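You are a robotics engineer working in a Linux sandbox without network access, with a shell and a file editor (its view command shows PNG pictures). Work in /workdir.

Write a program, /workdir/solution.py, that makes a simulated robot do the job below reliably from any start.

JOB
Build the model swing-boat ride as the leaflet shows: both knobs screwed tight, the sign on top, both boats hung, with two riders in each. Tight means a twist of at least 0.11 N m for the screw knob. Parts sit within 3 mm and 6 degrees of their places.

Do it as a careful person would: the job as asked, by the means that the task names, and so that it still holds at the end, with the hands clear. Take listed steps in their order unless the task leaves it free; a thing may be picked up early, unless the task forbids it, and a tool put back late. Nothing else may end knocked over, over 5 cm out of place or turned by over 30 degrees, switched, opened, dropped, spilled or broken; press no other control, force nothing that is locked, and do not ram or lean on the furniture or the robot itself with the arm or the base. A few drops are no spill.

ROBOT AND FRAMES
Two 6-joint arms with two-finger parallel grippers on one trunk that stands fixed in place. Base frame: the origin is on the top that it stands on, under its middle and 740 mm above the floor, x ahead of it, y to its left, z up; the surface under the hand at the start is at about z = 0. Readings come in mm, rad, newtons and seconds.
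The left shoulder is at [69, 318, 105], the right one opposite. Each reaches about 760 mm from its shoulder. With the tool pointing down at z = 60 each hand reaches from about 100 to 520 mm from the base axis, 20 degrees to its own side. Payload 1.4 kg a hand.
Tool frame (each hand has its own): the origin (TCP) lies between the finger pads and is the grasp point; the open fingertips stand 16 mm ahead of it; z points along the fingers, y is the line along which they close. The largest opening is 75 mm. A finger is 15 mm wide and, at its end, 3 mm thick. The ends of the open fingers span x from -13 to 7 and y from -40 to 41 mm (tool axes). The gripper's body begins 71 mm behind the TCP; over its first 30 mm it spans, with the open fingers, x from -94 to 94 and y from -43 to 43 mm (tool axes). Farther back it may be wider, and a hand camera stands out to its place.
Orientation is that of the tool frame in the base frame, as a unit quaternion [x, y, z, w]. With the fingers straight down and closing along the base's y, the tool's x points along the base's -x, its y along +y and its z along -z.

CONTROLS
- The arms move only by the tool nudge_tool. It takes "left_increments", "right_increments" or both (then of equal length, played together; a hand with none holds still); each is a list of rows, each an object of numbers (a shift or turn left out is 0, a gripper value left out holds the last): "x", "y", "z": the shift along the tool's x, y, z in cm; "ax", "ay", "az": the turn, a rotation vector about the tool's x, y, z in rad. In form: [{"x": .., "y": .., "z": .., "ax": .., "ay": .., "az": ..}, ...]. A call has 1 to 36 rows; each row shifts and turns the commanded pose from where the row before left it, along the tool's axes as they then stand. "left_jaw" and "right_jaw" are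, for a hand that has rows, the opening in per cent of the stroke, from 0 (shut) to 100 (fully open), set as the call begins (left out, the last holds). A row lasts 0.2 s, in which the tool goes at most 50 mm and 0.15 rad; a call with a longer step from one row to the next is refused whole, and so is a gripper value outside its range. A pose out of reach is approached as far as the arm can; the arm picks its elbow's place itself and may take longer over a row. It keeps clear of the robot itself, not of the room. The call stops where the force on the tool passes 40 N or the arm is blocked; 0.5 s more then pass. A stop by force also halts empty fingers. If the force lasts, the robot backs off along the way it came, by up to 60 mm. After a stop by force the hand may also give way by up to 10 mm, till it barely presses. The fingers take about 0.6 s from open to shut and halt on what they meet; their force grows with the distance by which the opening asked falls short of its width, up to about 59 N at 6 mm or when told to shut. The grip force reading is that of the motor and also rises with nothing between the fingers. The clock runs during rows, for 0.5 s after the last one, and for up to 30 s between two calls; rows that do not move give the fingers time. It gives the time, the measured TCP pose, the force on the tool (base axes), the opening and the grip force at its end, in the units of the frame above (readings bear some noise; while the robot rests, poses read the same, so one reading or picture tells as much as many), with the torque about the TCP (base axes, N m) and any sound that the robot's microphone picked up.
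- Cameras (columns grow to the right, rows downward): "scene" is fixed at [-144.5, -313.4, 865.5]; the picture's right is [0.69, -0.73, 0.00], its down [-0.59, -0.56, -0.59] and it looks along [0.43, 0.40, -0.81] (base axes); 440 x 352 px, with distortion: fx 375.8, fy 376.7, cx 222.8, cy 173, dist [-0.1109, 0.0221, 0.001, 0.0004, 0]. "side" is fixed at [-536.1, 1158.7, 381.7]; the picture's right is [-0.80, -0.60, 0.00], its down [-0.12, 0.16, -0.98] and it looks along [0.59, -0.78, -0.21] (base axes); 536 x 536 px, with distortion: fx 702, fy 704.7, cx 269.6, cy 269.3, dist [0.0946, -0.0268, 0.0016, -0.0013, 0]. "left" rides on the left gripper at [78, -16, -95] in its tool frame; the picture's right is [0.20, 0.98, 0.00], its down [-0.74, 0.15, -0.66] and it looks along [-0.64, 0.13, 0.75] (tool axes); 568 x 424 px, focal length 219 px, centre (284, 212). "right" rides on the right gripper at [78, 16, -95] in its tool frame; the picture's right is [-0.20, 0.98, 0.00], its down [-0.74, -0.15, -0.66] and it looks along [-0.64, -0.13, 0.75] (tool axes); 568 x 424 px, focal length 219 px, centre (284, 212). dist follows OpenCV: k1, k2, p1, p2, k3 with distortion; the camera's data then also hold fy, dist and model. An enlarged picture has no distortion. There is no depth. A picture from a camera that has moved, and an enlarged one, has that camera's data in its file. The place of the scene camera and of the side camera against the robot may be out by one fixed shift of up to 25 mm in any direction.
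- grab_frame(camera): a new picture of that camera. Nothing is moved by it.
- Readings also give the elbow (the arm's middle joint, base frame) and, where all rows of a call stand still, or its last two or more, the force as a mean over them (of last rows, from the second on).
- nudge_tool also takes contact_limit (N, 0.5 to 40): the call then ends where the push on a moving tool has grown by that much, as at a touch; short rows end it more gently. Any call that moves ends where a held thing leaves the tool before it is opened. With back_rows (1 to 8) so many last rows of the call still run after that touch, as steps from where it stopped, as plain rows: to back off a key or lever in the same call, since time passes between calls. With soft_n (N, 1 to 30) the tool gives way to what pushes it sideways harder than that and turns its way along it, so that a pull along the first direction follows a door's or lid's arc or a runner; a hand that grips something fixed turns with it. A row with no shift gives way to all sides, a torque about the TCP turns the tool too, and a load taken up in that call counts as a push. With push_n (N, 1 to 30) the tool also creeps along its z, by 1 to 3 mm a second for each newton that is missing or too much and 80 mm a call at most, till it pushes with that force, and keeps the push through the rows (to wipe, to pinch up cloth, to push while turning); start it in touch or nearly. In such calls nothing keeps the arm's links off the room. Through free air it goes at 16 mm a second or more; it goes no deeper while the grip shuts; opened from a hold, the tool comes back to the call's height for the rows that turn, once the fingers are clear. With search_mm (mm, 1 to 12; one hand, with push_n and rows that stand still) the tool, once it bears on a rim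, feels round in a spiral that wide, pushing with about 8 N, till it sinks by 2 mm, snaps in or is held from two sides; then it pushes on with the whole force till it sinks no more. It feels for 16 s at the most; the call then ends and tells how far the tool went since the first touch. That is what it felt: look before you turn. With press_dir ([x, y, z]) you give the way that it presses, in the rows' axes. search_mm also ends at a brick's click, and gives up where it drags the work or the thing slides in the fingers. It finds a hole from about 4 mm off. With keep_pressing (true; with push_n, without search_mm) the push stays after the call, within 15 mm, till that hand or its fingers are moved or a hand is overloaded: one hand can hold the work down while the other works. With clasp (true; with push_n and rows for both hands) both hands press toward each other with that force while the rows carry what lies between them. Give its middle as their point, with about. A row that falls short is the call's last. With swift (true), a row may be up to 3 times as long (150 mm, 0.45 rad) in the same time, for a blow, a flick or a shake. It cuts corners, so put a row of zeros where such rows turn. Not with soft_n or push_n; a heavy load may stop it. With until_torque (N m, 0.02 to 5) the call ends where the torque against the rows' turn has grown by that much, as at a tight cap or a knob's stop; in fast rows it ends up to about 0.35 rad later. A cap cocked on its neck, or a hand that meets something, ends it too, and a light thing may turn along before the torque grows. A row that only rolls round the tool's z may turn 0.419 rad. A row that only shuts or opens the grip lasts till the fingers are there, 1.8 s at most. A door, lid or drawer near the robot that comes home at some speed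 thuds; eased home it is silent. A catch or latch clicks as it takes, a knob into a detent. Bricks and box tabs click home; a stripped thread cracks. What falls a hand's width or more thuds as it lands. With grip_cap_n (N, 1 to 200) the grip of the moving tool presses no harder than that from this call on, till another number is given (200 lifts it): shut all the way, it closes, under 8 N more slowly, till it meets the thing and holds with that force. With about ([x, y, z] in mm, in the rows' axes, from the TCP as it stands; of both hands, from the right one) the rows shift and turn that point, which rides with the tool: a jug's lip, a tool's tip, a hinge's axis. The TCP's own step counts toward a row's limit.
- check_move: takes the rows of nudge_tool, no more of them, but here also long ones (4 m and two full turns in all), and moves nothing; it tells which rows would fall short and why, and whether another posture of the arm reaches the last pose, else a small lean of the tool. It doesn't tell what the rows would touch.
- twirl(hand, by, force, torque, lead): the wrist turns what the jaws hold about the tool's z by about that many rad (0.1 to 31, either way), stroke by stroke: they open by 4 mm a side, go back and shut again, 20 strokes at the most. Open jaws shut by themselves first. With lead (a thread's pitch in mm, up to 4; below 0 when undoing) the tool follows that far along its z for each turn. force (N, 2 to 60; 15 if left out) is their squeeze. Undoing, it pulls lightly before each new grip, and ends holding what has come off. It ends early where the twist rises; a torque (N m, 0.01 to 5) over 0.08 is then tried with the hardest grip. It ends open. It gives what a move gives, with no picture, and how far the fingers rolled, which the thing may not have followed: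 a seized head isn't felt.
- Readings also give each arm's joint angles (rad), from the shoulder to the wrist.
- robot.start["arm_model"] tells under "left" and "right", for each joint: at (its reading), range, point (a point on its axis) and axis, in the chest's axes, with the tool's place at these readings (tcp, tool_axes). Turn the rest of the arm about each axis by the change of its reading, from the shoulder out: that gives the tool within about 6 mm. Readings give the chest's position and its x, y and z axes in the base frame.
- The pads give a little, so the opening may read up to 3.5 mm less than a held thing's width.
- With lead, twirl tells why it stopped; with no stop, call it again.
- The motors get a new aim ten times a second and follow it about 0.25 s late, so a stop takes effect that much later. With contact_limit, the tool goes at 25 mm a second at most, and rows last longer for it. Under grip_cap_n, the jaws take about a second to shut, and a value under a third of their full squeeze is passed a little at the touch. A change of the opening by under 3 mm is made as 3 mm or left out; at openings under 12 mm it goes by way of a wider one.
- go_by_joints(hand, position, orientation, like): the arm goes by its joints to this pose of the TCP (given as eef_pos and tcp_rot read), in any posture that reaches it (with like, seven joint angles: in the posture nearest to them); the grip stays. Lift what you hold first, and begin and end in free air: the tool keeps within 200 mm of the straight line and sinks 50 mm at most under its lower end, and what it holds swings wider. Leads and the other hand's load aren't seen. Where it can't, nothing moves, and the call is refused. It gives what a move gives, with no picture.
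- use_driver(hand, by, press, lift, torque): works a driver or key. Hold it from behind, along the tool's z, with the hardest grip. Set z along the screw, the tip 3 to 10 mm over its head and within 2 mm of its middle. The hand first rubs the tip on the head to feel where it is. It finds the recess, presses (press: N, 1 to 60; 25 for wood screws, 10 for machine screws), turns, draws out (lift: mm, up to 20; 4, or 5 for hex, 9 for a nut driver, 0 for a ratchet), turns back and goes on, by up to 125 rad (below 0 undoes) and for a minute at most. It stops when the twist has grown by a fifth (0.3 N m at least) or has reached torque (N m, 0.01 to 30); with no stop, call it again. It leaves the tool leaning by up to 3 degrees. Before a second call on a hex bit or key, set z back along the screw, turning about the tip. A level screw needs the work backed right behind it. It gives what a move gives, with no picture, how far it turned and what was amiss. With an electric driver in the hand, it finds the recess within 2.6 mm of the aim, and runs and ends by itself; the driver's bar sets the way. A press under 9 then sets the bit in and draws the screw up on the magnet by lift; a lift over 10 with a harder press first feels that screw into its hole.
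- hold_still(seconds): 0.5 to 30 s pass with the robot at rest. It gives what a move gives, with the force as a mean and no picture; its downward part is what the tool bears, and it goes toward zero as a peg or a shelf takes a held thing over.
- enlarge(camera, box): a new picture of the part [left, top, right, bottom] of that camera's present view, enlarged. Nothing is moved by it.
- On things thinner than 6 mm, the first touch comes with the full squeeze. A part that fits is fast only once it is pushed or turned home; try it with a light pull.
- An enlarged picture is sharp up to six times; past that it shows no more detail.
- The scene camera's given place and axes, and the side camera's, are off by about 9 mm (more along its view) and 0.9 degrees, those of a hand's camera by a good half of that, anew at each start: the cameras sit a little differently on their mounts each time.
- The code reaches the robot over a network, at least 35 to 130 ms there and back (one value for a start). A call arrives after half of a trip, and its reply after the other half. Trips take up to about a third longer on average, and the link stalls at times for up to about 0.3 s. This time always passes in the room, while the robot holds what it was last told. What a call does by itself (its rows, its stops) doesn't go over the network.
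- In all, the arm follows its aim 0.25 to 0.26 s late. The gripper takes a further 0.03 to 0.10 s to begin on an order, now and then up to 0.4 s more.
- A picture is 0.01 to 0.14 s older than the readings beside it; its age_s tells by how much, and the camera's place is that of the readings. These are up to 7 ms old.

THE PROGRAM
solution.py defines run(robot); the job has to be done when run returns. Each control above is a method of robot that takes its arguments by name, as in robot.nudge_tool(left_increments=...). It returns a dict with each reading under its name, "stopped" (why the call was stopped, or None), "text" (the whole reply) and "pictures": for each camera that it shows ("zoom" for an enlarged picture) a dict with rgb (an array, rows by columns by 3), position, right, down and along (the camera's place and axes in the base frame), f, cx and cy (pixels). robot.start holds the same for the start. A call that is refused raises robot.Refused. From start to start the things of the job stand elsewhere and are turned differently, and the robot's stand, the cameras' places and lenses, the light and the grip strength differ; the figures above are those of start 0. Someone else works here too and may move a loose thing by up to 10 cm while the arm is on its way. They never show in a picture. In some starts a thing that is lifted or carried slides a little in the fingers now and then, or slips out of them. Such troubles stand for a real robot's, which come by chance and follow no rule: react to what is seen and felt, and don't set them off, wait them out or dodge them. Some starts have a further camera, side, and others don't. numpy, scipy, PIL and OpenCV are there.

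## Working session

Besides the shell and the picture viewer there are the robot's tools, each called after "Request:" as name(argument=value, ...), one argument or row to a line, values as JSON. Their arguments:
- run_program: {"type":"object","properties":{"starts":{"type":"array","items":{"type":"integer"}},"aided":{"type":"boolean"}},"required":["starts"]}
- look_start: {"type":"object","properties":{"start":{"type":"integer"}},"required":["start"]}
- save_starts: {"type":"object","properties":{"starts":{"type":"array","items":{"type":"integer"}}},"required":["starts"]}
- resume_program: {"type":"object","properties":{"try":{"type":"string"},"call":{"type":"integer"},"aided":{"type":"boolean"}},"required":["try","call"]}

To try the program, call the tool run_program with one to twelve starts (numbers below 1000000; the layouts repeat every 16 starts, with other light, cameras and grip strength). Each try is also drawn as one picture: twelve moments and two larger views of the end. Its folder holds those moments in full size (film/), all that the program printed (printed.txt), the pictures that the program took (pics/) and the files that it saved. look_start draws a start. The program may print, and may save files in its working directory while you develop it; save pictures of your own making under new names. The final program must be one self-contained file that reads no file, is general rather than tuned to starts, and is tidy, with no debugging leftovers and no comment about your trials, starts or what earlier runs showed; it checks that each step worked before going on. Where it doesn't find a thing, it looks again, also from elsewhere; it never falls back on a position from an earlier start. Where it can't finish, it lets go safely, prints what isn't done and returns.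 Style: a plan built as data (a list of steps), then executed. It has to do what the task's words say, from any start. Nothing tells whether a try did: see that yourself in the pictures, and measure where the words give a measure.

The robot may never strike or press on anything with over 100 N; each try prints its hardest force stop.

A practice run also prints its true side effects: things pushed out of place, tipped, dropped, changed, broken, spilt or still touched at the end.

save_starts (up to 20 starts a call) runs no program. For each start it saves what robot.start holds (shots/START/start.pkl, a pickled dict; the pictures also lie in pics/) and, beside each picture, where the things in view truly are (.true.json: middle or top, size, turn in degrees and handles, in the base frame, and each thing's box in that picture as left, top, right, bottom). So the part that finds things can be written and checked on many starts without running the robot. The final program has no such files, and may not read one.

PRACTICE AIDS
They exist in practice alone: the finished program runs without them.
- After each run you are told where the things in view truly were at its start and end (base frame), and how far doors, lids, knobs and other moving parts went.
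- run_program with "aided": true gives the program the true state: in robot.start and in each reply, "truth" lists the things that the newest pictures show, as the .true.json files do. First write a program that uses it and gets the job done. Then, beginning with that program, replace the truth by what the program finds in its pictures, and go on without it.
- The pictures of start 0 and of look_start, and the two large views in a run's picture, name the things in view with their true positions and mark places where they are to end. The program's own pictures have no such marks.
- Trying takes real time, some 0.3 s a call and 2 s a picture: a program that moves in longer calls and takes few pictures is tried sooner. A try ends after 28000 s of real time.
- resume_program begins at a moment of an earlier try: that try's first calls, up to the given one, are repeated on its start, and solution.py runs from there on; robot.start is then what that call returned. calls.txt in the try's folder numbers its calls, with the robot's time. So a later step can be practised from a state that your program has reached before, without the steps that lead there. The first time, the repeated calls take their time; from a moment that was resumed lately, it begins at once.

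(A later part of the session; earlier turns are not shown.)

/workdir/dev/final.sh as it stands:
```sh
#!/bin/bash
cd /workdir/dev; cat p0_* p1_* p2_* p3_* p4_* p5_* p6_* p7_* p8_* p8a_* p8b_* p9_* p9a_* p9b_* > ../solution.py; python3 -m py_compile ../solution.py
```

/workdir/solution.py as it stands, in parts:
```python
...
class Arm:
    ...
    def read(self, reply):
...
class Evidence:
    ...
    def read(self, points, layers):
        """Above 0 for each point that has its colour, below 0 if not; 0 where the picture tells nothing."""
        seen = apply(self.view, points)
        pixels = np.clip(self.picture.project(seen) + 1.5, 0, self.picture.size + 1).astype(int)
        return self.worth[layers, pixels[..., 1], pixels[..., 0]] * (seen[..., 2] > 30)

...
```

View /tmp/m.png

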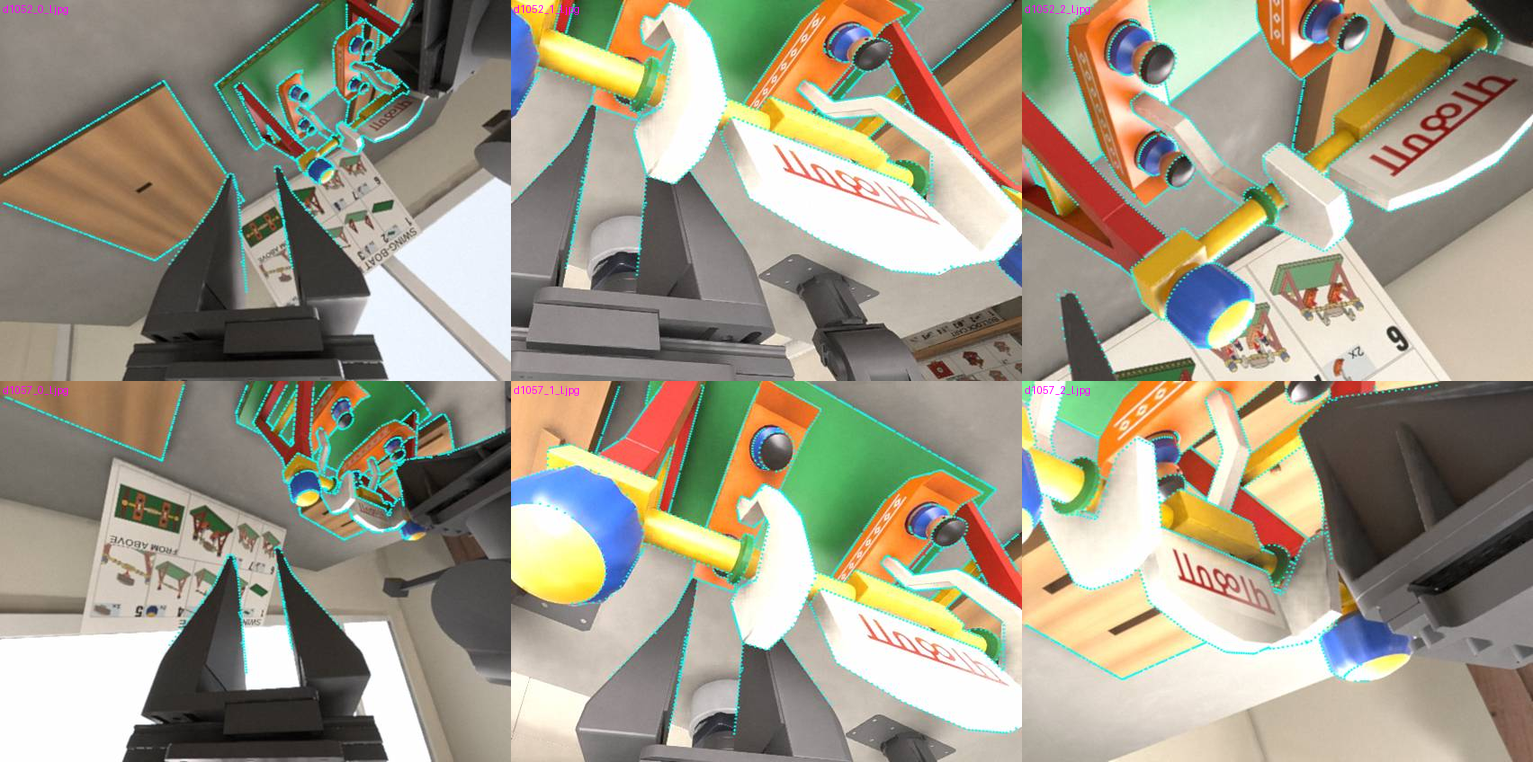

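```bash
cd /workdir/dev; ./final.sh; cd ..; wc -l solution.py; awk 'length>120' solution.py; python3 -m pyflakes solution.py 2>&1 | head; grep -n "open(\|pickle\|truth\|print(" solution.py; cat dev/p0_head.py dev/p1_geom.py dev/p2_vision.py dev/p3_kin.py
```

```text
2127 solution.py
python3.13: No module named pyflakes
2107:                    print(f"{step.action} {step.name}: {setback}")
2127:    print("Not done: " + ", ".join(f"{step.action} {step.name}" for step in undone) if undone else "The ride is built.")
"""Builds the model swing-boat ride in the order of its leaflet."""
import collections
import contextlib
import itertools

import cv2
import numpy as np
from scipy.spatial import ConvexHull
from scipy.spatial.transform import Rotation


# ---------------------------------------------------------------- geometry

X, Y, Z = np.eye(3)


def unit(v):
    return v / np.maximum(np.linalg.norm(v, axis=-1, keepdims=True), 1e-12)


def turn(vector):
    """Rotation matrix of a rotation vector (rad)."""
    return cv2.Rodrigues(np.asarray(vector, float))[0]


def turn_of(matrix):
    """Rotation vector (rad) of a rotation matrix."""
    return Rotation.from_matrix(matrix[:3, :3]).as_rotvec()


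def pose(position=(0, 0, 0), rotation=None):
    T = np.eye(4)
    T[:3, 3] = position
    if rotation is not None:
        T[:3, :3] = rotation
    return T


def shift(x=0.0, y=0.0, z=0.0):
    return pose((x, y, z))


def spin(axis, degrees):
    return pose(rotation=turn(axis * np.radians(degrees)))


def inverse(T):
    return pose(-T[:3, :3].T @ T[:3, 3], T[:3, :3].T)


def apply(T, points):
    return np.asarray(points, float) @ T[:3, :3].T + T[:3, 3]


def small(step):
    """Pose of six numbers: a shift (mm) and a rotation vector (rad)."""
    return pose(step[:3], turn(step[3:]))


def gap(A, B):
    """Shift and rotation vector, in the common frame's axes, that take pose A to pose B."""
    return np.r_[B[:3, 3] - A[:3, 3], turn_of(B[:3, :3] @ A[:3, :3].T)]


def between(A, B, part):
    step = gap(A, B) * part
    return pose(A[:3, 3] + step[:3], turn(step[3:]) @ A[:3, :3])


def heading(T):
    return np.degrees(np.arctan2(T[1, 0], T[0, 0]))


def lean(T):
    return np.degrees(np.arccos(np.clip(T[2, 2], -1, 1)))


class Solid:
    """A convex piece of one colour."""

    def __init__(self, points, colour):
        points = np.asarray(points, float)
        hull = ConvexHull(points)
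        _, first, face = np.unique(hull.equations.round(5) + 0.0, axis=0, return_index=True, return_inverse=True)
        self.planes, self.colour = hull.equations[first], colour
        self.corners, self.triangles = points[hull.vertices], points[hull.simplices]
        self.normals = hull.equations[:, :3]
        self.middle = (self.corners.min(0) + self.corners.max(0)) / 2
        self.radius = np.linalg.norm(self.corners - self.middle, axis=1).max()
        face = face.ravel()
        self.edges = [(points[a], points[b], self.planes[face[i], :3], self.planes[face[j], :3])
                      for i, corners in enumerate(hull.simplices)
                      for k, j in enumerate(hull.neighbors[i]) if i < j and face[i] != face[j]
                      for a, b in [np.delete(corners, k)]]

    def depth(self, points):
        """How far outside (above 0) or inside (below 0) the points lie."""
        return (points @ self.planes[:, :3].T + self.planes[:, 3]).max(1)

    def hit(self, origin, rays):
        """Distance along each unit ray to the piece, inf where it misses."""
        found = np.full(len(rays), np.inf)
        to_middle = self.middle - origin
        near = np.flatnonzero(to_middle @ to_middle - np.maximum(rays @ to_middle, 0) ** 2 < self.radius ** 2)
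        if len(near):
            slope = rays[near] @ self.planes[:, :3].T
            reach = -(self.planes[:, :3] @ origin + self.planes[:, 3]) / np.where(abs(slope) < 1e-9, 1e-9, slope)
            enter = np.where(slope < -1e-9, reach, 0).max(1)
            leave = np.where(slope < -1e-9, np.inf, reach).min(1)
            found[near] = np.where(enter < leave, enter, np.inf)
        return found


def box(x, y, z, colour):
    return Solid([(a, b, c) for a in x for b in y for c in z], colour)


def slab(outline, axis, half, colour):
    """An outline (across, up), thickened along the x (0) or y (1) axis."""
    return Solid([(s, a, up) if axis == 0 else (a, s, up) for a, up in outline for s in (-half, half)], colour)


def circle(radius, count=24):
    angle = (np.arange(count) + 0.5) * 2 * np.pi / count
    return radius * (1 + (np.pi / count) ** 2 / 3) * np.c_[np.cos(angle), np.sin(angle)]


def lathe(profile, colour, axis=2, count=24):
    """A turned piece from (radius, height) pairs, round the z (2) or x (0) axis."""
    return Solid([(a, b, h) if axis == 2 else (h, a, b) for r, h in profile for a, b in circle(r, count)], colour)


def oblong(half_x, half_y):
    return np.array([(-half_x, -half_y), (half_x, -half_y), (half_x, half_y), (-half_x, half_y)], float)


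class Shape:
    """A thing's solids and the rims of its holes, with points spread along all their edges."""

    def __init__(self, solids, rims=(), spacing=1.5):
        self.solids = solids
        rows = []
        for index, solid in enumerate(solids):
            rows += [(a, b, m, n, index, False) for a, b, m, n in solid.edges]
        for index, outline, height in rims:
            loop = np.c_[outline, np.full(len(outline), height)]
            rows += [(a, b, Z, unit(np.cross(Z, b - a)), index, True) for a, b in zip(loop, np.roll(loop, -1, 0))]
        counts = [max(1, round(np.linalg.norm(row[1] - row[0]) / spacing)) for row in rows]
        start, end, first, second, owner, rim = (np.repeat(np.array(column), counts, axis=0) for column in zip(*rows))
        points = start + (end - start) * np.concatenate([(np.arange(n) + 0.5) / n for n in counts])[:, None]
        free = np.all([solid.depth(points) > -0.2 for solid in solids], axis=0)
        self.points, self.tangents = points[free], unit(end - start)[free]
        self.first, self.second, self.owner, self.rim = first[free], second[free], owner[free], rim[free]
        self.corners = np.vstack([solid.corners for solid in solids])
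        self.low, self.high = self.corners.min(0), self.corners.max(0)
        self.middle = (self.low + self.high) / 2
        self.radius = np.linalg.norm(self.corners - self.middle, axis=1).max()
        self.planes = np.vstack([solid.planes for solid in solids])
        self.firsts = np.cumsum([0] + [len(solid.planes) for solid in solids[:-1]])
        probes = np.vstack([self.corners, self.points])
        self.probes = probes[np.unique(probes // 2.5, axis=0, return_index=True)[1]]

    def distance(self, points, cap):
        """How far the nearest of the points is from the shape, up to the cap; below 0 inside."""
        near = points[np.all((points > self.low - cap) & (points < self.high + cap), axis=1)]
        if not len(near):
            return cap
        return min(cap, np.maximum.reduceat(near @ self.planes[:, :3].T + self.planes[:, 3], self.firsts, axis=1).min())


def apart(first, A, second, B, cap):
    """Distance between two shapes at the poses A and B, up to the cap."""
    T = inverse(A) @ B
    cap = first.distance(apply(T, second.probes), cap)
    return second.distance(apply(inverse(T), first.probes), cap) if cap > 0 else cap


# ---------------------------------------------------------------- seeing

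# Colour: hue range (degrees), saturation range and brightness range.
COLOURS = {
    "green": ((95, 175), (0.2, 2), (0.08, 2)),
    "lawn": ((46, 175), (0.19, 2), (0.08, 2)),
    "red": ((-20, 11), (0.36, 2), (0.15, 2)),
    "yellow": ((38, 68), (0.33, 2), (0.35, 2)),
    "orange": ((10, 31), (0.61, 2), (0.33, 2)),
    "blue": ((-155, -75), (0.3, 2), (0.12, 2)),
    "wood": ((16, 40), (0.29, 0.66), (0.15, 2)),
    "white": ((-999, 999), (-1, 0.26), (0.47, 2)),
    "dark": ((-999, 999), (-1, 2), (-1, 0.36)),
    "finger": ((-999, 999), (-1, 0.3), (-1, 0.55)),
}
SOFTNESS = (5.0, 0.12, 0.15)
GREY = np.array([1.05, 1.0, 0.945])


def likeness(rgb, colour):
    """How well (0 to 1) pixels, as floats from 0 to 1, match a named colour."""
    hsv = cv2.cvtColor(rgb, cv2.COLOR_RGB2HSV)
    hsv[..., 0] = (hsv[..., 0] + 180) % 360 - 180
    if colour in ("orange", "wood"):
        hsv[..., 1] *= 1 + 0.035 * np.clip(27 - hsv[..., 0], 0, 9)
    match = 1.0
    for k, (low, high) in enumerate(COLOURS[colour]):
        match = match * np.clip(0.5 + np.minimum(hsv[..., k] - low, high - hsv[..., k]) / SOFTNESS[k], 0, 1)
    return match


def camera_pose(data):
    return pose(data["position"], Rotation.from_matrix(np.c_[data["right"], data["down"], data["along"]]).as_matrix())


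class Picture:
    """An undistorted picture; points are given in the camera's frame (right, down, along)."""

    def __init__(self, data, camera):
        self.rgb, self.camera = (data["rgb"] * camera.gains / 255).astype(np.float32), camera
        self.f, self.centre = data["f"], np.array([data["cx"], data["cy"]]) - 0.5
        self.size = np.array(self.rgb.shape[1::-1])

    def project(self, points):
        return points[..., :2] / np.maximum(points[..., 2:], 1e-3) * self.f + self.centre

    def rays(self, pixels):
        return unit(np.c_[(pixels - self.centre) / self.f, np.ones(len(pixels))])

    def holds(self, pixels, margin=0):
        return np.all((pixels >= margin) & (pixels <= self.size - 1 - margin), axis=-1)

    def sample(self, pixels):
        pixels = pixels.astype(np.float32)
        return cv2.remap(self.rgb, pixels[..., 0], pixels[..., 1], cv2.INTER_LINEAR, borderMode=cv2.BORDER_REPLICATE)


def cast(rays, scene):
    """Distance to, and colour of, what each ray from the camera meets first; scene lists (shape, pose)."""
    nearest, colour = np.full(len(rays), np.inf), np.full(len(rays), "", dtype="U8")
    for shape, T in scene:
        middle = apply(T, shape.middle)
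        near = np.flatnonzero(middle @ middle - np.maximum(rays @ middle, 0) ** 2 < shape.radius ** 2)
        if len(near):
            origin, local = inverse(T)[:3, 3], rays[near] @ T[:3, :3]
            for solid in shape.solids:
                distance = solid.hit(origin, local)
                first = distance < nearest[near]
                nearest[near[first]], colour[near[first]] = distance[first], solid.colour
    return nearest, colour


def outline(picture, shape, T, scene, most=220):
    """Edge points of a shape that should show in the picture: indices, and outward normals in it."""
    view = shape.points - inverse(T)[:3, 3]
    facing = np.sum(view * shape.first, 1), np.sum(view * shape.second, 1)
    index = np.flatnonzero(np.where(shape.rim, facing[0] < -0.15 * np.linalg.norm(view, axis=1),
                                    facing[0] * facing[1] < 0))
    points = apply(T, shape.points[index])
    pixels = picture.project(points)
    keep = (points[:, 2] > 15) & picture.holds(pixels, 4)
    keep &= np.array([solid.colour in COLOURS for solid in shape.solids])[shape.owner[index]]
    index, points, pixels = index[keep], points[keep], pixels[keep]
    if not len(index):
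        return index, pixels
    ahead = picture.project(points + 0.1 * shape.tangents[index] @ T[:3, :3].T) - pixels
    normals = unit(ahead[:, ::-1] * [1, -1])
    outward = np.where(shape.rim[index, None], shape.second[index], shape.first[index] + shape.second[index])
    middles = apply(T, np.array([solid.middle for solid in shape.solids])[shape.owner[index]])
    inner = np.where(shape.rim[index, None], points - 0.1 * outward @ T[:3, :3].T, points + 0.01 * (middles - points))
    normals *= np.where(np.sum((picture.project(inner) - pixels) * normals, 1) > 0, -1, 1)[:, None]
    cell = np.c_[pixels // 2.5, np.round(normals)].astype(int)
    pick = np.sort(np.unique(cell, axis=0, return_index=True)[1])
    pick = pick[np.linspace(0, len(pick) - 1, min(len(pick), 2 * most)).astype(int)]
    index, points, pixels, normals = index[pick], points[pick], pixels[pick], normals[pick]

    distance = np.linalg.norm(points, axis=1)
    own = np.array([solid.colour for solid in shape.solids])[shape.owner[index]]
    depth, colour = cast(picture.rays(np.vstack([pixels - 1.5 * normals, pixels + 2.5 * normals])), scene)
    (inside, outside), (near, far) = colour.reshape(2, -1), depth.reshape(2, -1)
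    slack = np.where(shape.rim[index], 3 + 20 * distance / picture.f, 0)
    keep = (inside == own) & (cast(unit(points), scene)[0] > distance - 1.5)
    keep &= np.where(shape.rim[index], (outside == own) & (np.minimum(near, far) > distance - slack),
                     (outside != own) & (far > distance - 6))
    pick = np.flatnonzero(keep)
    pick = pick[np.linspace(0, len(pick) - 1, min(len(pick), most)).astype(int)]
    return index[pick], normals[pick]


def find_edges(picture, pixels, normals, colours, rims, reach):
    """Searches along each normal for the thing's edge: offsets (px) and how clear each edge is (0 to 1)."""
    band = 3
    offsets = np.arange(-reach - band - 1, reach + band + 2)
    line = pixels[:, None] + offsets[None, :, None] * normals[:, None]
    across = (normals[:, ::-1] * [1, -1])[:, None]
    rgb = sum(picture.sample(line + side * across) for side in (-1, 0, 1)) / np.float32(3)
    level = np.zeros(rgb.shape[:2])
    for colour in set(colours):
        level[colours == colour] = likeness(rgb[colours == colour], colour)
    total, light = np.cumsum(level, 1), np.cumsum(rgb[..., 1] + 0.02, 1)
    at = np.arange(band + 1, len(offsets) - band - 1)
    within, beyond = (total[:, at - 1] - total[:, at - band - 1]) / band, (total[:, at + band] - total[:, at]) / band
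    brightening = (light[:, at + band] - light[:, at]) / (light[:, at - 1] - light[:, at - band - 1])
    step = np.where(rims[:, None], np.clip(3 - 3 * brightening, 0, 1) * within, within - beyond)
    step = np.where((colours == "finger")[:, None], np.clip(3 - 3 / brightening, 0, 1) * within, step)
    step = np.where((colours == "white")[:, None], np.maximum(step, np.clip(5 - 5 * brightening, 0, 1) * within), step)
    slope = np.zeros(rgb.shape[:2])
    slope[:, 1:-1] = np.linalg.norm(rgb[:, 2:] - rgb[:, :-2], axis=2)
    clear = np.maximum(step, 0) * np.clip(slope[:, at] / 0.15, 0, 1)
    clear *= picture.holds(line[:, at], 2)
    score = clear * (1 + slope[:, at]) * np.exp(-0.5 * (offsets[at] / (reach + 1)) ** 2)
    rows, best = np.arange(len(pixels)), score.argmax(1)
    around = at[best, None] + np.arange(-1, 2)
    peak = np.take_along_axis(around, slope[rows[:, None], around].argmax(1)[:, None], 1)[:, 0]
    before, top, after = (slope[rows, peak + k] for k in (-1, 0, 1))
    fine = np.clip(0.5 * (after - before) / np.maximum(2 * top - before - after, 1e-3), -0.7, 0.7)
    return offsets[peak] + fine, clear[rows, best]


# ---------------------------------------------------------------- the arms' kinematics

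JOINTS = [0, 1, 3, 4, 5, 6]
DOWN = np.diag([-1.0, 1.0, -1.0, 1.0])


def tool_pose(position, azimuth, tilt):
    """Fingers closing level, leaning from straight down toward the azimuth by the tilt (degrees)."""
    return pose(position) @ spin(Z, azimuth) @ spin(Y, -tilt) @ DOWN


def wrap(angle):
    return (angle + np.pi) % (2 * np.pi) - np.pi


class Kinematics:
    """One arm as its motors read it: a turning base, three parallel hinges and a two-joint wrist."""

    def __init__(self, model, chest):
        self.at = np.array(model["at"])[JOINTS]
        self.low, self.high = np.array(model["range"])[JOINTS].T
        self.points = np.array(model["point"])[JOINTS] + chest
        self.axes = unit(np.array(model["axis"])[JOINTS])
        tool_axes = Rotation.from_matrix(np.transpose(model["tool_axes"])).as_matrix()
        self.tool = pose(np.add(model["tcp"], chest), tool_axes)
        self.crosses = np.cross(self.axes[:, None], -np.eye(3))
        along = np.linalg.lstsq(np.c_[self.axes[4], -self.axes[5]], self.points[5] - self.points[4], rcond=None)[0]
        wrist = self.points[4] + along[0] * self.axes[4]
        self.wrist = apply(inverse(self.tool), wrist)
        self.roll_axis, self.bend_axis = self.axes[5] @ self.tool[:3, :3], self.axes[4] @ self.tool[:3, :3]
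        out = np.cross(self.axes[1], Z)
        self.azimuth = np.arctan2(out[1], out[0])
        flat = lambda v: v @ out + 1j * v[..., 2]
        chain = flat(np.vstack([self.points[1:4], wrist]) - self.points[0])
        self.shoulder, self.links = chain[0], np.diff(chain)
        self.bend_way = np.sign(np.cross(self.axes[4], self.axes[5]) @ self.axes[1])
        self.roll_way = flat(self.axes[5])
        self.bend = np.arcsin(self.axes[5] @ self.axes[1])
        self.bend_flat = flat(self.axes[4])

    def forward(self, q):
        """The tool's pose, and each joint's axis and point."""
        angle = (q - self.at)[:, None, None]
        turns = np.eye(3) + np.sin(angle) * self.crosses + (1 - np.cos(angle)) * self.crosses @ self.crosses
        R, t, axes, points = np.eye(3), np.zeros(3), np.zeros((6, 3)), np.zeros((6, 3))
        for j in range(6):
            axes[j], points[j] = R @ self.axes[j], R @ self.points[j] + t
            R = R @ turns[j]
            t = points[j] - R @ self.points[j]
        return pose(t, R) @ self.tool, axes, points

    def jacobian(self, q, point=None, on_tool=(0, 0, 0)):
        """Shift of a point riding on the tool, and the tool's turn, for each joint's turn."""
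        T, axes, points = self.forward(q)
        return np.vstack([np.cross(axes, (apply(T, on_tool) if point is None else point) - points).T, axes.T])

    def solve(self, T):
        """Joint angles for a tool pose, elbow up; None where the arm is too short."""
        wrist = apply(T, self.wrist) - self.points[0]
        azimuth = np.arctan2(wrist[1], wrist[0])
        out = np.array([np.cos(azimuth), np.sin(azimuth), 0])
        side, roll_axis = np.cross(Z, out), T[:3, :3] @ self.roll_axis
        pitch = (roll_axis @ out + 1j * roll_axis[2]) / self.roll_way
        pitch /= abs(pitch) + 1e-12
        span = wrist @ out + 1j * wrist[2] - pitch * self.links[2] - self.shoulder
        upper, fore = abs(self.links[:2])
        cosine = (abs(span) ** 2 + upper ** 2 - fore ** 2) / (2 * abs(span) * upper)
        if abs(cosine) > 1:
            return None
        elbow = upper * span / abs(span) * np.exp(1j * np.arccos(cosine))
        hinges = np.diff(np.r_[0, -np.angle([elbow / self.links[0], (span - elbow) / self.links[1], pitch])])
        bend_axis = (pitch * self.bend_flat).real * out + (pitch * self.bend_flat).imag * Z
        carried = T[:3, :3] @ self.bend_axis
        change = np.r_[(azimuth - self.azimuth) * self.axes[0, 2], hinges,
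                       (np.arcsin(np.clip(roll_axis @ side, -1, 1)) - self.bend) * self.bend_way,
                       np.arctan2(np.cross(bend_axis, carried) @ roll_axis, bend_axis @ carried)]
        middle = (self.low + self.high) / 2
        return middle + wrap(self.at + change - middle)

    def room(self, q):
        """How far (rad) the joints are from their ends."""
        return -1.0 if q is None else float(np.minimum(q - self.low, self.high - q).min())
```

```bash
cd /workdir; python3 - <<'E'
import ast,re,collections
s=open('solution.py').read();t=ast.parse(s)
words=collections.Counter(re.findall(r'[A-Za-z_]\w*',s))
names=[n.name for n in ast.walk(t) if isinstance(n,(ast.FunctionDef,ast.ClassDef))]+[x.id for n in t.body if isinstance(n,ast.Assign) for g in n.targets for x in ast.walk(g) if isinstance(x,ast.Name)]
print([n for n in names if words[n]<2])
E
cp solution.py final_v2.py
```

```text
['fit_frame', 'fit_sign', 'fit_beam', 'fit_knob', 'fit_boat', 'fit_rider']
```

Request:
run_program(
  starts=[7000,7001,7002,7003,7004,7005,7006,7007,7008,7009,7010,7011],
)

```text
start 7000: the program ran to its end; ended at 1621 s after 965 calls; force stops 0; side effects: none; picture: runs/071_start7000/film.png
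truly, at the start (base frame, mm): ride base middle [229.0, 178.0, 11.0], turned -91.0 degrees; a-frame middle [345.0, 497.0, 91.0], turned -99.0 degrees; a-frame middle [328.0, 398.0, 91.0], turned -99.0 degrees; cross beam middle [157.0, 497.0, 34.0], turned -99.0 degrees; swing boat middle [345.0, -23.0, 88.0], turned -88.0 degrees; swing boat middle [348.0, -123.0, 88.0], turned -88.0 degrees; rider doll middle [175.0, -13.0, 39.0], turned -88.0 degrees; rider doll middle [177.0, -68.0, 39.0], turned -88.0 degrees; rider doll middle [178.0, -123.0, 39.0], turned -88.0 degrees; rider doll middle [180.0, -178.0, 39.0], turned -88.0 degrees; ride sign middle [242.0, -96.0, 33.0], turned -88.0 degrees; screw knob middle [231.0, 515.0, 34.0], turned -99.0 degrees; screw knob middle [215.0, 417.0, 34.0], turned -99.0 degrees; swing-boat ride leaflet middle [556.0, 150.0, 133.0], turned -92.0 degrees; frame board middle [266.0, 479.0, 14.0], turned -99.0 degrees; boat board middle [277.0, -95.0, 10.0], turned -88.0 degrees
truly, at the end (base frame, mm): ride base middle [295.0, 198.0, 11.0], turned -62.0 degrees; a-frame middle [248.0, 285.0, 93.0], turned 118.0 degrees; a-frame middle [342.0, 110.0, 93.0], turned 118.0 degrees; cross beam middle [295.0, 198.0, 163.0], turned 118.0 degrees; swing boat middle [318.0, 154.0, 124.0], turned -62.0 degrees; swing boat middle [272.0, 242.0, 124.0], turned -62.0 degrees; rider doll middle [344.0, 169.0, 85.0], turned 132.0 degrees; rider doll middle [293.0, 141.0, 85.0], turned -62.0 degrees; rider doll middle [298.0, 256.0, 86.0], turned 157.0 degrees; rider doll middle [246.0, 229.0, 85.0], turned 85.0 degrees; ride sign middle [295.0, 198.0, 181.0], turned -62.0 degrees; screw knob middle [248.0, 285.0, 183.0], turned -178.0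 degrees; screw knob middle [342.0, 110.0, 183.0], turned -165.0 degrees; frame board middle [266.0, 479.0, 14.0], turned -99.0 degrees
The ride is built.

start 7001: the program ran to its end; ended at 1670 s after 998 calls; force stops 0; side effects: none; picture: runs/071_start7001/film.png
truly, at the start (base frame, mm): ride base middle [292.0, 173.0, 11.0], turned -85.0 degrees; a-frame middle [378.0, 476.0, 91.0], turned -90.0 degrees; a-frame middle [379.0, 376.0, 91.0], turned -90.0 degrees; cross beam middle [193.0, 445.0, 34.0], turned -90.0 degrees; swing boat middle [404.0, -62.0, 88.0], turned -91.0 degrees; swing boat middle [403.0, -162.0, 88.0], turned -91.0 degrees; rider doll middle [235.0, -45.0, 39.0], turned -91.0 degrees; rider doll middle [234.0, -100.0, 39.0], turned -91.0 degrees; rider doll middle [233.0, -155.0, 39.0], turned -91.0 degrees; rider doll middle [233.0, -210.0, 39.0], turned -91.0 degrees; ride sign middle [299.0, -130.0, 33.0], turned -91.0 degrees; screw knob middle [263.0, 475.0, 34.0], turned -90.0 degrees; screw knob middle [264.0, 375.0, 34.0], turned -90.0 degrees; boat board middle [334.0, -131.0, 10.0], turned -91.0 degrees; frame board middle [303.0, 445.0, 14.0], turned -90.0 degrees
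truly, at the end (base frame, mm): ride base middle [291.0, 171.0, 11.0], turned -69.0 degrees; a-frame middle [255.0, 264.0, 93.0], turned 111.0 degrees; a-frame middle [327.0, 79.0, 93.0], turned -69.0 degrees; cross beam middle [291.0, 172.0, 163.0], turned 111.0 degrees; swing boat middle [308.0, 125.0, 124.0], turned -69.0 degrees; swing boat middle [272.0, 218.0, 124.0], turned -69.0 degrees; rider doll middle [335.0, 136.0, 85.0], turned 98.0 degrees; rider doll middle [282.0, 115.0, 86.0], turned -61.0 degrees; rider doll middle [298.0, 229.0, 85.0], turned 141.0 degrees; rider doll middle [244.0, 208.0, 86.0], turned 20.0 degrees; ride sign middle [291.0, 172.0, 181.0], turned -68.0 degrees; screw knob middle [255.0, 264.0, 183.0], turned 100.0 degrees; screw knob middle [327.0, 79.0, 183.0], turned 63.0 degrees; frame board middle [303.0, 445.0, 14.0], turned -90.0 degrees
The ride is built.

start 7002: the program ran to its end; ended at 1606 s after 883 calls; force stops 0; side effects: none; picture: runs/071_start7002/film.png
truly, at the start (base frame, mm): ride base middle [325.0, 275.0, 11.0], turned -72.0 degrees; a-frame middle [383.0, 621.0, 91.0], turned -80.0 degrees; a-frame middle [400.0, 523.0, 91.0], turned -80.0 degrees; cross beam middle [206.0, 560.0, 34.0], turned -80.0 degrees; swing boat middle [400.0, 55.0, 88.0], turned -90.0 degrees; swing boat middle [400.0, -45.0, 88.0], turned -90.0 degrees; rider doll middle [230.0, 70.0, 39.0], turned -90.0 degrees; rider doll middle [230.0, 15.0, 39.0], turned -90.0 degrees; rider doll middle [230.0, -40.0, 39.0], turned -90.0 degrees; rider doll middle [230.0, -95.0, 39.0], turned -90.0 degrees; ride sign middle [295.0, -15.0, 33.0], turned -90.0 degrees; screw knob middle [270.0, 602.0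, 34.0], turned -80.0 degrees; screw knob middle [287.0, 503.0, 34.0], turned -80.0 degrees; swing-boat ride leaflet middle [603.0, 264.0, 133.0], turned -89.0 degrees; boat board middle [330.0, -15.0, 10.0], turned -90.0 degrees; frame board middle [315.0, 579.0, 14.0], turned -80.0 degrees
truly, at the end (base frame, mm): ride base middle [325.0, 259.0, 11.0], turned -53.0 degrees; a-frame middle [265.0, 338.0, 93.0], turned 127.0 degrees; a-frame middle [385.0, 179.0, 93.0], turned 127.0 degrees; cross beam middle [325.0, 259.0, 163.0], turned 127.0 degrees; swing boat middle [356.0, 218.0, 124.0], turned -53.0 degrees; swing boat middle [241.0, -64.0, 51.0], turned -72.0 degrees; rider doll middle [230.0, 70.0, 39.0], turned -90.0 degrees; rider doll middle [230.0, 15.0, 39.0], turned -90.0 degrees; rider doll middle [230.0, -40.0, 39.0], turned -90.0 degrees; rider doll middle [230.0, -95.0, 39.0], turned -90.0 degrees; ride sign middle [326.0, 259.0, 181.0], turned -53.0 degrees; screw knob middle [265.0, 338.0, 183.0], turned 136.0 degrees; screw knob middle [385.0, 179.0, 183.0], turned 64.0 degrees; frame board middle [315.0, 579.0, 14.0], turned -80.0 degrees
mount left boat: the left arm stopped: stopped in row 7 (left hand): the held thing left the tool; the commanded pose is now the measured one
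mount left boat: no loose boat is found
mount left boat: no loose boat is found
mount left boat: no loose boat is found
mount left boat: no loose boat is found
mount left boat: no loose boat is found
mount left boat: no loose boat is found
mount left boat: no loose boat is found
Not done: mount left boat, mount far rider of the right boat, mount near rider of the right boat, mount far rider of the left boat, mount near rider of the left boat, centre right boat, centre left boat

start 7003: the program ran to its end; ended at 1690 s after 1010 calls; force stops 0; side effects: none; picture: runs/071_start7003/film.png
truly, at the start (base frame, mm): ride base middle [323.0, 261.0, 11.0], turned -91.0 degrees; a-frame middle [394.0, 582.0, 91.0], turned -92.0 degrees; a-frame middle [391.0, 482.0, 91.0], turned -92.0 degrees; cross beam middle [208.0, 558.0, 34.0], turned -92.0 degrees; swing boat middle [401.0, 67.0, 88.0], turned -88.0 degrees; swing boat middle [405.0, -33.0, 88.0], turned -88.0 degrees; rider doll middle [231.0, 76.0, 39.0], turned -88.0 degrees; rider doll middle [233.0, 21.0, 39.0], turned -88.0 degrees; rider doll middle [235.0, -34.0, 39.0], turned -88.0 degrees; rider doll middle [236.0, -89.0, 39.0], turned -88.0 degrees; ride sign middle [299.0, -7.0, 33.0], turned -88.0 degrees; screw knob middle [279.0, 586.0, 34.0], turned -92.0 degrees; screw knob middle [276.0, 486.0, 34.0], turned -92.0 degrees; swing-boat ride leaflet middle [609.0, 265.0, 133.0], turned -92.0 degrees; frame board middle [318.0, 555.0, 14.0], turned -92.0 degrees; boat board middle [334.0, -5.0, 10.0], turned -88.0 degrees
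truly, at the end (base frame, mm): ride base middle [336.0, 282.0, 11.0], turned -47.0 degrees; a-frame middle [268.0, 354.0, 93.0], turned 133.0 degrees; a-frame middle [404.0, 209.0, 93.0], turned 133.0 degrees; cross beam middle [336.0, 281.0, 163.0], turned 133.0 degrees; swing boat middle [371.0, 244.0, 124.0], turned -47.0 degrees; swing boat middle [301.0, 317.0, 124.0], turned -47.0 degrees; rider doll middle [392.0, 263.0, 85.0], turned 128.0 degrees; rider doll middle [349.0, 224.0, 85.0], turned -50.0 degrees; rider doll middle [321.0, 337.0, 85.0], turned 116.0 degrees; rider doll middle [279.0, 297.0, 86.0], turned -36.0 degrees; ride sign middle [336.0, 281.0, 181.0], turned -46.0 degrees; screw knob middle [268.0, 354.0, 183.0], turned 175.0 degrees; screw knob middle [404.0, 209.0, 183.0], turned 93.0 degrees; frame board middle [318.0, 555.0, 14.0], turned -92.0 degrees
truly, parts that move: brown carton back bottom flap turns from 90 (shut) to 0 (open) degrees: 0 at the start, 0 to 0 on the way, 0 at the end
The ride is built.

start 7004: the program ran to its end; ended at 1815 s after 1055 calls; force stops 0; side effects: none; picture: runs/071_start7004/film.png
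truly, at the start (base frame, mm): ride base middle [329.0, 139.0, 11.0], turned -96.0 degrees; a-frame middle [392.0, 474.0, 91.0], turned -81.0 degrees; a-frame middle [406.0, 376.0, 91.0], turned -81.0 degrees; cross beam middle [213.0, 417.0, 34.0], turned -81.0 degrees; swing boat middle [397.0, -86.0, 88.0], turned -89.0 degrees; swing boat middle [399.0, -186.0, 88.0], turned -89.0 degrees; rider doll middle [227.0, -75.0, 39.0], turned -89.0 degrees; rider doll middle [228.0, -130.0, 39.0], turned -89.0 degrees; rider doll middle [229.0, -185.0, 39.0], turned -89.0 degrees; rider doll middle [231.0, -240.0, 39.0], turned -89.0 degrees; ride sign middle [294.0, -158.0, 33.0], turned -89.0 degrees; screw knob middle [278.0, 457.0, 34.0], turned -81.0 degrees; screw knob middle [293.0, 359.0, 34.0], turned -81.0 degrees; boat board middle [329.0, -158.0, 10.0], turned -89.0 degrees; frame board middle [322.0, 434.0, 14.0], turned -81.0 degrees; canopy plinth middle [411.0, -290.0, -236.0], turned -90.0 degrees
truly, at the end (base frame, mm): ride base middle [308.0, 159.0, 11.0], turned -74.0 degrees; a-frame middle [280.0, 255.0, 93.0], turned 106.0 degrees; a-frame middle [335.0, 63.0, 93.0], turned -74.0 degrees; cross beam middle [308.0, 159.0, 163.0], turned 106.0 degrees; swing boat middle [322.0, 110.0, 124.0], turned -74.0 degrees; swing boat middle [294.0, 206.0, 124.0], turned -74.0 degrees; rider doll middle [350.0, 118.0, 85.0], turned 116.0 degrees; rider doll middle [294.0, 101.0, 85.0], turned -56.0 degrees; rider doll middle [322.0, 214.0, 85.0], turned 61.0 degrees; rider doll middle [265.0, 198.0, 86.0], turned 48.0 degrees; ride sign middle [308.0, 159.0, 181.0], turned -73.0 degrees; screw knob middle [280.0, 255.0, 183.0], turned -38.0 degrees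; screw knob middle [335.0, 63.0, 183.0], turned -114.0 degrees; frame board middle [322.0, 434.0, 14.0], turned -81.0 degrees
mount far rider of the left boat: the rider can't be brought to its place as it is held
mount near rider of the left boat: the right arm has no room
mount near rider of the left boat: the right arm has no room
The ride is built.

start 7005: the program ran to its end; ended at 1588 s after 939 calls; force stops 0; side effects: none; picture: runs/071_start7005/film.png
truly, at the start (base frame, mm): ride base middle [272.0, 217.0, 11.0], turned -113.0 degrees; a-frame middle [355.0, 548.0, 91.0], turned -95.0 degrees; a-frame middle [346.0, 448.0, 91.0], turned -95.0 degrees; cross beam middle [168.0, 534.0, 34.0], turned -95.0 degrees; swing boat middle [350.0, 5.0, 88.0], turned -90.0 degrees; swing boat middle [350.0, -95.0, 88.0], turned -90.0 degrees; rider doll middle [180.0, 20.0, 39.0], turned -90.0 degrees; rider doll middle [180.0, -35.0, 39.0], turned -90.0 degrees; rider doll middle [180.0, -90.0, 39.0], turned -90.0 degrees; rider doll middle [180.0, -145.0, 39.0], turned -90.0 degrees; ride sign middle [245.0, -65.0, 33.0], turned -90.0 degrees; screw knob middle [240.0, 558.0, 34.0], turned -95.0 degrees; screw knob middle [232.0, 458.0, 34.0], turned -95.0 degrees; swing-boat ride leaflet middle [554.0, 228.0, 133.0], turned -87.0 degrees; frame board middle [277.0, 524.0, 14.0], turned -95.0 degrees; boat board middle [280.0, -65.0, 10.0], turned -90.0 degrees
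truly, at the end (base frame, mm): ride base middle [295.0, 224.0, 11.0], turned -59.0 degrees; a-frame middle [244.0, 309.0, 93.0], turned 121.0 degrees; a-frame middle [346.0, 138.0, 93.0], turned 121.0 degrees; cross beam middle [296.0, 224.0, 163.0], turned 121.0 degrees; swing boat middle [321.0, 181.0, 124.0], turned -59.0 degrees; swing boat middle [271.0, 267.0, 124.0], turned -59.0 degrees; rider doll middle [346.0, 197.0, 85.0], turned 134.0 degrees; rider doll middle [296.0, 166.0, 85.0], turned -54.0 degrees; rider doll middle [296.0, 282.0, 86.0], turned -103.0 degrees; rider doll middle [247.0, 252.0, 85.0], turned 86.0 degrees; ride sign middle [296.0, 224.0, 181.0], turned -59.0 degrees; screw knob middle [244.0, 309.0, 183.0], turned -52.0 degrees; screw knob middle [346.0, 138.0, 183.0], turned -135.0 degrees; frame board middle [277.0, 524.0, 14.0], turned -95.0 degrees
The ride is built.

start 7006: the program ran to its end; ended at 1655 s after 928 calls; force stops 0; side effects: none; picture: runs/071_start7006/film.png
truly, at the start (base frame, mm): ride base middle [327.0, 184.0, 11.0], turned -84.0 degrees; a-frame middle [387.0, 491.0, 91.0], turned -94.0 degrees; a-frame middle [380.0, 391.0, 91.0], turned -94.0 degrees; cross beam middle [201.0, 474.0, 34.0], turned -94.0 degrees; swing boat middle [403.0, -30.0, 88.0], turned -92.0 degrees; swing boat middle [398.0, -130.0, 88.0], turned -92.0 degrees; rider doll middle [233.0, -8.0, 39.0], turned -92.0 degrees; rider doll middle [231.0, -63.0, 39.0], turned -92.0 degrees; rider doll middle [229.0, -118.0, 39.0], turned -92.0 degrees; rider doll middle [226.0, -173.0, 39.0], turned -92.0 degrees; ride sign middle [295.0, -96.0, 33.0], turned -92.0 degrees; screw knob middle [273.0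, 499.0, 34.0], turned -94.0 degrees; screw knob middle [265.0, 399.0, 34.0], turned -94.0 degrees; frame board middle [310.0, 466.0, 14.0], turned -94.0 degrees; boat board middle [330.0, -97.0, 10.0], turned -92.0 degrees
truly, at the end (base frame, mm): ride base middle [316.0, 197.0, 11.0], turned -62.0 degrees; a-frame middle [269.0, 285.0, 93.0], turned 118.0 degrees; a-frame middle [364.0, 109.0, 93.0], turned 118.0 degrees; cross beam middle [317.0, 197.0, 163.0], turned 118.0 degrees; swing boat middle [340.0, 154.0, 124.0], turned -62.0 degrees; swing boat middle [294.0, 241.0, 124.0], turned -62.0 degrees; rider doll middle [365.0, 167.0, 85.0], turned 105.0 degrees; rider doll middle [314.0, 140.0, 85.0], turned -68.0 degrees; rider doll middle [320.0, 256.0, 86.0], turned 105.0 degrees; rider doll middle [269.0, 227.0, 85.0], turned 105.0 degrees; ride sign middle [316.0, 198.0, 181.0], turned -61.0 degrees; screw knob middle [269.0, 285.0, 183.0], turned -125.0 degrees; screw knob middle [364.0, 109.0, 183.0], turned -122.0 degrees; frame board middle [310.0, 466.0, 14.0], turned -94.0 degrees
The ride is built.

start 7007: the program ran to its end; ended at 1876 s after 1071 calls; force stops 0; side effects: none; picture: runs/071_start7007/film.png
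truly, at the start (base frame, mm): ride base middle [270.0, 80.0, 11.0], turned -63.0 degrees; a-frame middle [376.0, 423.0, 91.0], turned -88.0 degrees; a-frame middle [379.0, 323.0, 91.0], turned -88.0 degrees; cross beam middle [192.0, 386.0, 34.0], turned -88.0 degrees; swing boat middle [394.0, -163.0, 88.0], turned -88.0 degrees; swing boat middle [397.0, -262.0, 88.0], turned -88.0 degrees; rider doll middle [223.0, -153.0, 39.0], turned -88.0 degrees; rider doll middle [225.0, -208.0, 39.0], turned -88.0 degrees; rider doll middle [227.0, -263.0, 39.0], turned -88.0 degrees; rider doll middle [229.0, -318.0, 39.0], turned -88.0 degrees; ride sign middle [291.0, -236.0, 33.0], turned -88.0 degrees; screw knob middle [261.0, 419.0, 34.0], turned -88.0 degrees; screw knob middle [265.0, 319.0, 34.0], turned -88.0 degrees; boat board middle [326.0, -235.0, 10.0], turned -88.0 degrees; frame board middle [302.0, 390.0, 14.0], turned -88.0 degrees; swing-boat ride leaflet middle [605.0, 95.0, 133.0], turned -94.0 degrees
truly, at the end (base frame, mm): ride base middle [278.0, 95.0, 11.0], turned -76.0 degrees; a-frame middle [254.0, 193.0, 93.0], turned 104.0 degrees; a-frame middle [302.0, -2.0, 93.0], turned -76.0 degrees; cross beam middle [278.0, 95.0, 163.0], turned 104.0 degrees; swing boat middle [290.0, 46.0, 124.0], turned -76.0 degrees; swing boat middle [266.0, 144.0, 124.0], turned -76.0 degrees; rider doll middle [317.0, 53.0, 85.0], turned -109.0 degrees; rider doll middle [262.0, 39.0, 85.0], turned 72.0 degrees; rider doll middle [294.0, 152.0, 85.0], turned -147.0 degrees; rider doll middle [237.0, 137.0, 85.0], turned 99.0 degrees; ride sign middle [278.0, 96.0, 181.0], turned -76.0 degrees; screw knob middle [254.0, 193.0, 183.0], turned 98.0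 degrees; screw knob middle [302.0, -2.0, 183.0], turned 66.0 degrees; frame board middle [302.0, 390.0, 14.0], turned -88.0 degrees; boat board middle [326.0, -235.0, 10.0], turned -88.0 degrees
truly, parts that move: brown carton left bottom flap turns from 90 (shut) to 0 (open) degrees: 0 at the start, 0 to 0 on the way, 0 at the end
The ride is built.

start 7008: the program ran to its end; ended at 1748 s after 1088 calls; force stops 0; side effects: none; picture: runs/071_start7008/film.png
truly, at the start (base frame, mm): ride base middle [338.0, 174.0, 11.0], turned -79.0 degrees; a-frame middle [374.0, 496.0, 91.0], turned -100.0 degrees; a-frame middle [357.0, 398.0, 91.0], turned -100.0 degrees; cross beam middle [187.0, 499.0, 34.0], turned -100.0 degrees; swing boat middle [389.0, -34.0, 88.0], turned -85.0 degrees; swing boat middle [398.0, -134.0, 88.0], turned -85.0 degrees; rider doll middle [218.0, -35.0, 39.0], turned -85.0 degrees; rider doll middle [223.0, -90.0, 39.0], turned -85.0 degrees; rider doll middle [228.0, -145.0, 39.0], turned -85.0 degrees; rider doll middle [234.0, -199.0, 39.0], turned -85.0 degrees; ride sign middle [291.0, -114.0, 33.0], turned -85.0 degrees; screw knob middle [261.0, 516.0, 34.0], turned -100.0 degrees; screw knob middle [244.0, 418.0, 34.0], turned -100.0 degrees; frame board middle [295.0, 480.0, 14.0], turned -100.0 degrees; boat board middle [326.0, -111.0, 10.0], turned -85.0 degrees
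truly, at the end (base frame, mm): ride base middle [295.0, 181.0, 11.0], turned -62.0 degrees; a-frame middle [247.0, 269.0, 93.0], turned 118.0 degrees; a-frame middle [343.0, 92.0, 93.0], turned 119.0 degrees; cross beam middle [296.0, 180.0, 163.0], turned 118.0 degrees; swing boat middle [320.0, 136.0, 124.0], turned -62.0 degrees; swing boat middle [272.0, 224.0, 124.0], turned -62.0 degrees; rider doll middle [344.0, 150.0, 85.0], turned 102.0 degrees; rider doll middle [293.0, 122.0, 85.0], turned -65.0 degrees; rider doll middle [298.0, 239.0, 86.0], turned -94.0 degrees; rider doll middle [248.0, 210.0, 85.0], turned 107.0 degrees; ride sign middle [296.0, 181.0, 181.0], turned -61.0 degrees; screw knob middle [247.0, 269.0, 183.0], turned 128.0 degrees; screw knob middle [343.0, 92.0, 183.0], turned 68.0 degrees; frame board middle [295.0, 480.0, 14.0], turned -100.0 degrees
mount far rider of the left boat: the rider can't be brought to its place as it is held
mount far rider of the left boat: the rider can't be brought to its place as it is held
The ride is built.

start 7009: the program ran to its end; ended at 1456 s after 846 calls; force stops 0; side effects: none; picture: runs/071_start7009/film.png
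truly, at the start (base frame, mm): ride base middle [274.0, 270.0, 11.0], turned -81.0 degrees; a-frame middle [329.0, 589.0, 91.0], turned -87.0 degrees; a-frame middle [334.0, 490.0, 91.0], turned -87.0 degrees; cross beam middle [146.0, 550.0, 34.0], turned -87.0 degrees; swing boat middle [350.0, 55.0, 88.0], turned -90.0 degrees; swing boat middle [350.0, -45.0, 88.0], turned -90.0 degrees; rider doll middle [180.0, 70.0, 39.0], turned -90.0 degrees; rider doll middle [180.0, 15.0, 39.0], turned -90.0 degrees; rider doll middle [180.0, -40.0, 39.0], turned -90.0 degrees; rider doll middle [180.0, -95.0, 39.0], turned -90.0 degrees; ride sign middle [245.0, -15.0, 33.0], turned -90.0 degrees; screw knob middle [214.0, 584.0, 34.0], turned -87.0 degrees; screw knob middle [219.0, 484.0, 34.0], turned -87.0 degrees; swing-boat ride leaflet middle [545.0, 254.0, 133.0], turned -91.0 degrees; frame board middle [256.0, 556.0, 14.0], turned -87.0 degrees; boat board middle [280.0, -15.0, 10.0], turned -90.0 degrees
truly, at the end (base frame, mm): ride base middle [283.0, 274.0, 11.0], turned -54.0 degrees; a-frame middle [218.0, 350.0, 98.0], turned -54.0 degrees; a-frame middle [335.0, 188.0, 98.0], turned 126.0 degrees; cross beam middle [271.0, 266.0, 168.0], turned 126.0 degrees; swing boat middle [257.0, 313.0, 90.0], turned 123.0 degrees; swing boat middle [300.0, 224.0, 129.0], turned -54.0 degrees; rider doll middle [180.0, 70.0, 39.0], turned -90.0 degrees; rider doll middle [180.0, 15.0, 39.0], turned -90.0 degrees; rider doll middle [180.0, -40.0, 39.0], turned -90.0 degrees; rider doll middle [180.0, -95.0, 39.0], turned -90.0 degrees; ride sign middle [269.0, 264.0, 186.0], turned -54.0 degrees; screw knob middle [211.0, 344.0, 188.0], turned 120.0 degrees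; screw knob middle [328.0, 183.0, 188.0], turned 49.0 degrees; frame board middle [256.0, 556.0, 14.0], turned -87.0 degrees
truly, parts that move: brown carton front bottom flap turns from 90 (shut) to 0 (open) degrees: 0 at the start, 0 to 0 on the way, 0 at the end
mount left boat: the boat does not sit in its place
mount left boat: no hand can take the boat
mount left boat: no hand can take the boat
mount left boat: no hand can take the boat
mount left boat: no hand can take the boat
mount left boat: no hand can take the boat
mount left boat: no hand can take the boat
mount left boat: no hand can take the boat
Not done: mount left boat, mount far rider of the right boat, mount near rider of the right boat, mount far rider of the left boat, mount near rider of the left boat, centre right boat, centre left boat

start 7010: the program ran to its end; ended at 1657 s after 993 calls; force stops 0; side effects: none; picture: runs/071_start7010/film.png
truly, at the start (base frame, mm): ride base middle [336.0, 77.0, 11.0], turned -89.0 degrees; a-frame middle [380.0, 386.0, 91.0], turned -93.0 degrees; a-frame middle [375.0, 286.0, 91.0], turned -93.0 degrees; cross beam middle [194.0, 365.0, 34.0], turned -93.0 degrees; swing boat middle [395.0, -138.0, 88.0], turned -87.0 degrees; swing boat middle [401.0, -238.0, 88.0], turned -87.0 degrees; rider doll middle [224.0, -133.0, 39.0], turned -87.0 degrees; rider doll middle [227.0, -188.0, 39.0], turned -87.0 degrees; rider doll middle [231.0, -243.0, 39.0], turned -87.0 degrees; rider doll middle [234.0, -298.0, 39.0], turned -87.0 degrees; ride sign middle [294.0, -214.0, 33.0], turned -87.0 degrees; screw knob middle [265.0, 392.0, 34.0], turned -93.0 degrees; screw knob middle [260.0, 292.0, 34.0], turned -93.0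 degrees; boat board middle [329.0, -212.0, 10.0], turned -87.0 degrees; frame board middle [304.0, 360.0, 14.0], turned -93.0 degrees; swing-boat ride leaflet middle [612.0, 62.0, 133.0], turned -91.0 degrees
truly, at the end (base frame, mm): ride base middle [277.0, 89.0, 11.0], turned -82.0 degrees; a-frame middle [262.0, 187.0, 93.0], turned 98.0 degrees; a-frame middle [290.0, -10.0, 93.0], turned -82.0 degrees; cross beam middle [276.0, 88.0, 163.0], turned 98.0 degrees; swing boat middle [283.0, 40.0, 124.0], turned -82.0 degrees; swing boat middle [270.0, 138.0, 124.0], turned -82.0 degrees; rider doll middle [311.0, 44.0, 85.0], turned -123.0 degrees; rider doll middle [254.0, 35.0, 85.0], turned 57.0 degrees; rider doll middle [299.0, 143.0, 86.0], turned -131.0 degrees; rider doll middle [241.0, 134.0, 85.0], turned 74.0 degrees; ride sign middle [276.0, 89.0, 181.0], turned -82.0 degrees; screw knob middle [262.0, 187.0, 183.0], turned 58.0 degrees; screw knob middle [290.0, -10.0, 183.0], turned -133.0 degrees; frame board middle [304.0, 360.0, 14.0], turned -93.0 degrees; boat board middle [329.0, -212.0, 10.0], turned -87.0 degrees
The ride is built.

start 7011: the program ran to its end; ended at 1780 s after 1025 calls; force stops 0; side effects: none; picture: runs/071_start7011/film.png
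truly, at the start (base frame, mm): ride base middle [325.0, 174.0, 11.0], turned -90.0 degrees; a-frame middle [396.0, 476.0, 91.0], turned -95.0 degrees; a-frame middle [388.0, 376.0, 91.0], turned -95.0 degrees; cross beam middle [210.0, 461.0, 34.0], turned -95.0 degrees; swing boat middle [400.0, -45.0, 88.0], turned -90.0 degrees; swing boat middle [400.0, -145.0, 88.0], turned -90.0 degrees; rider doll middle [230.0, -30.0, 39.0], turned -90.0 degrees; rider doll middle [230.0, -85.0, 39.0], turned -90.0 degrees; rider doll middle [230.0, -140.0, 39.0], turned -90.0 degrees; rider doll middle [230.0, -195.0, 39.0], turned -90.0 degrees; ride sign middle [295.0, -115.0, 33.0], turned -90.0 degrees; screw knob middle [282.0, 485.0, 34.0], turned -95.0 degrees; screw knob middle [273.0, 386.0, 34.0], turned -95.0 degrees; boat board middle [330.0, -115.0, 10.0], turned -90.0 degrees; frame board middle [319.0, 452.0, 14.0], turned -95.0 degrees
truly, at the end (base frame, mm): ride base middle [313.0, 178.0, 11.0], turned -64.0 degrees; a-frame middle [269.0, 268.0, 93.0], turned 115.0 degrees; a-frame middle [357.0, 89.0, 93.0], turned -64.0 degrees; cross beam middle [313.0, 179.0, 163.0], turned 116.0 degrees; swing boat middle [336.0, 133.0, 124.0], turned -64.0 degrees; swing boat middle [290.0, 225.0, 124.0], turned -64.0 degrees; rider doll middle [361.0, 146.0, 85.0], turned 109.0 degrees; rider doll middle [310.0, 120.0, 85.0], turned -53.0 degrees; rider doll middle [315.0, 237.0, 85.0], turned 128.0 degrees; rider doll middle [264.0, 212.0, 86.0], turned -150.0 degrees; ride sign middle [314.0, 179.0, 181.0], turned -64.0 degrees; screw knob middle [269.0, 268.0, 183.0], turned 100.0 degrees; screw knob middle [357.0, 89.0, 183.0], turned 147.0 degrees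; frame board middle [319.0, 452.0, 14.0], turned -95.0 degrees
mount right knob: the left arm has no room
mount right knob: the left arm has no room
mount right knob: the left arm has no room
mount right knob: the left arm has no room
mount right knob: the left arm has no room
mount near rider of the left boat: the rider can't be brought to its place as it is held
The ride is built.
```

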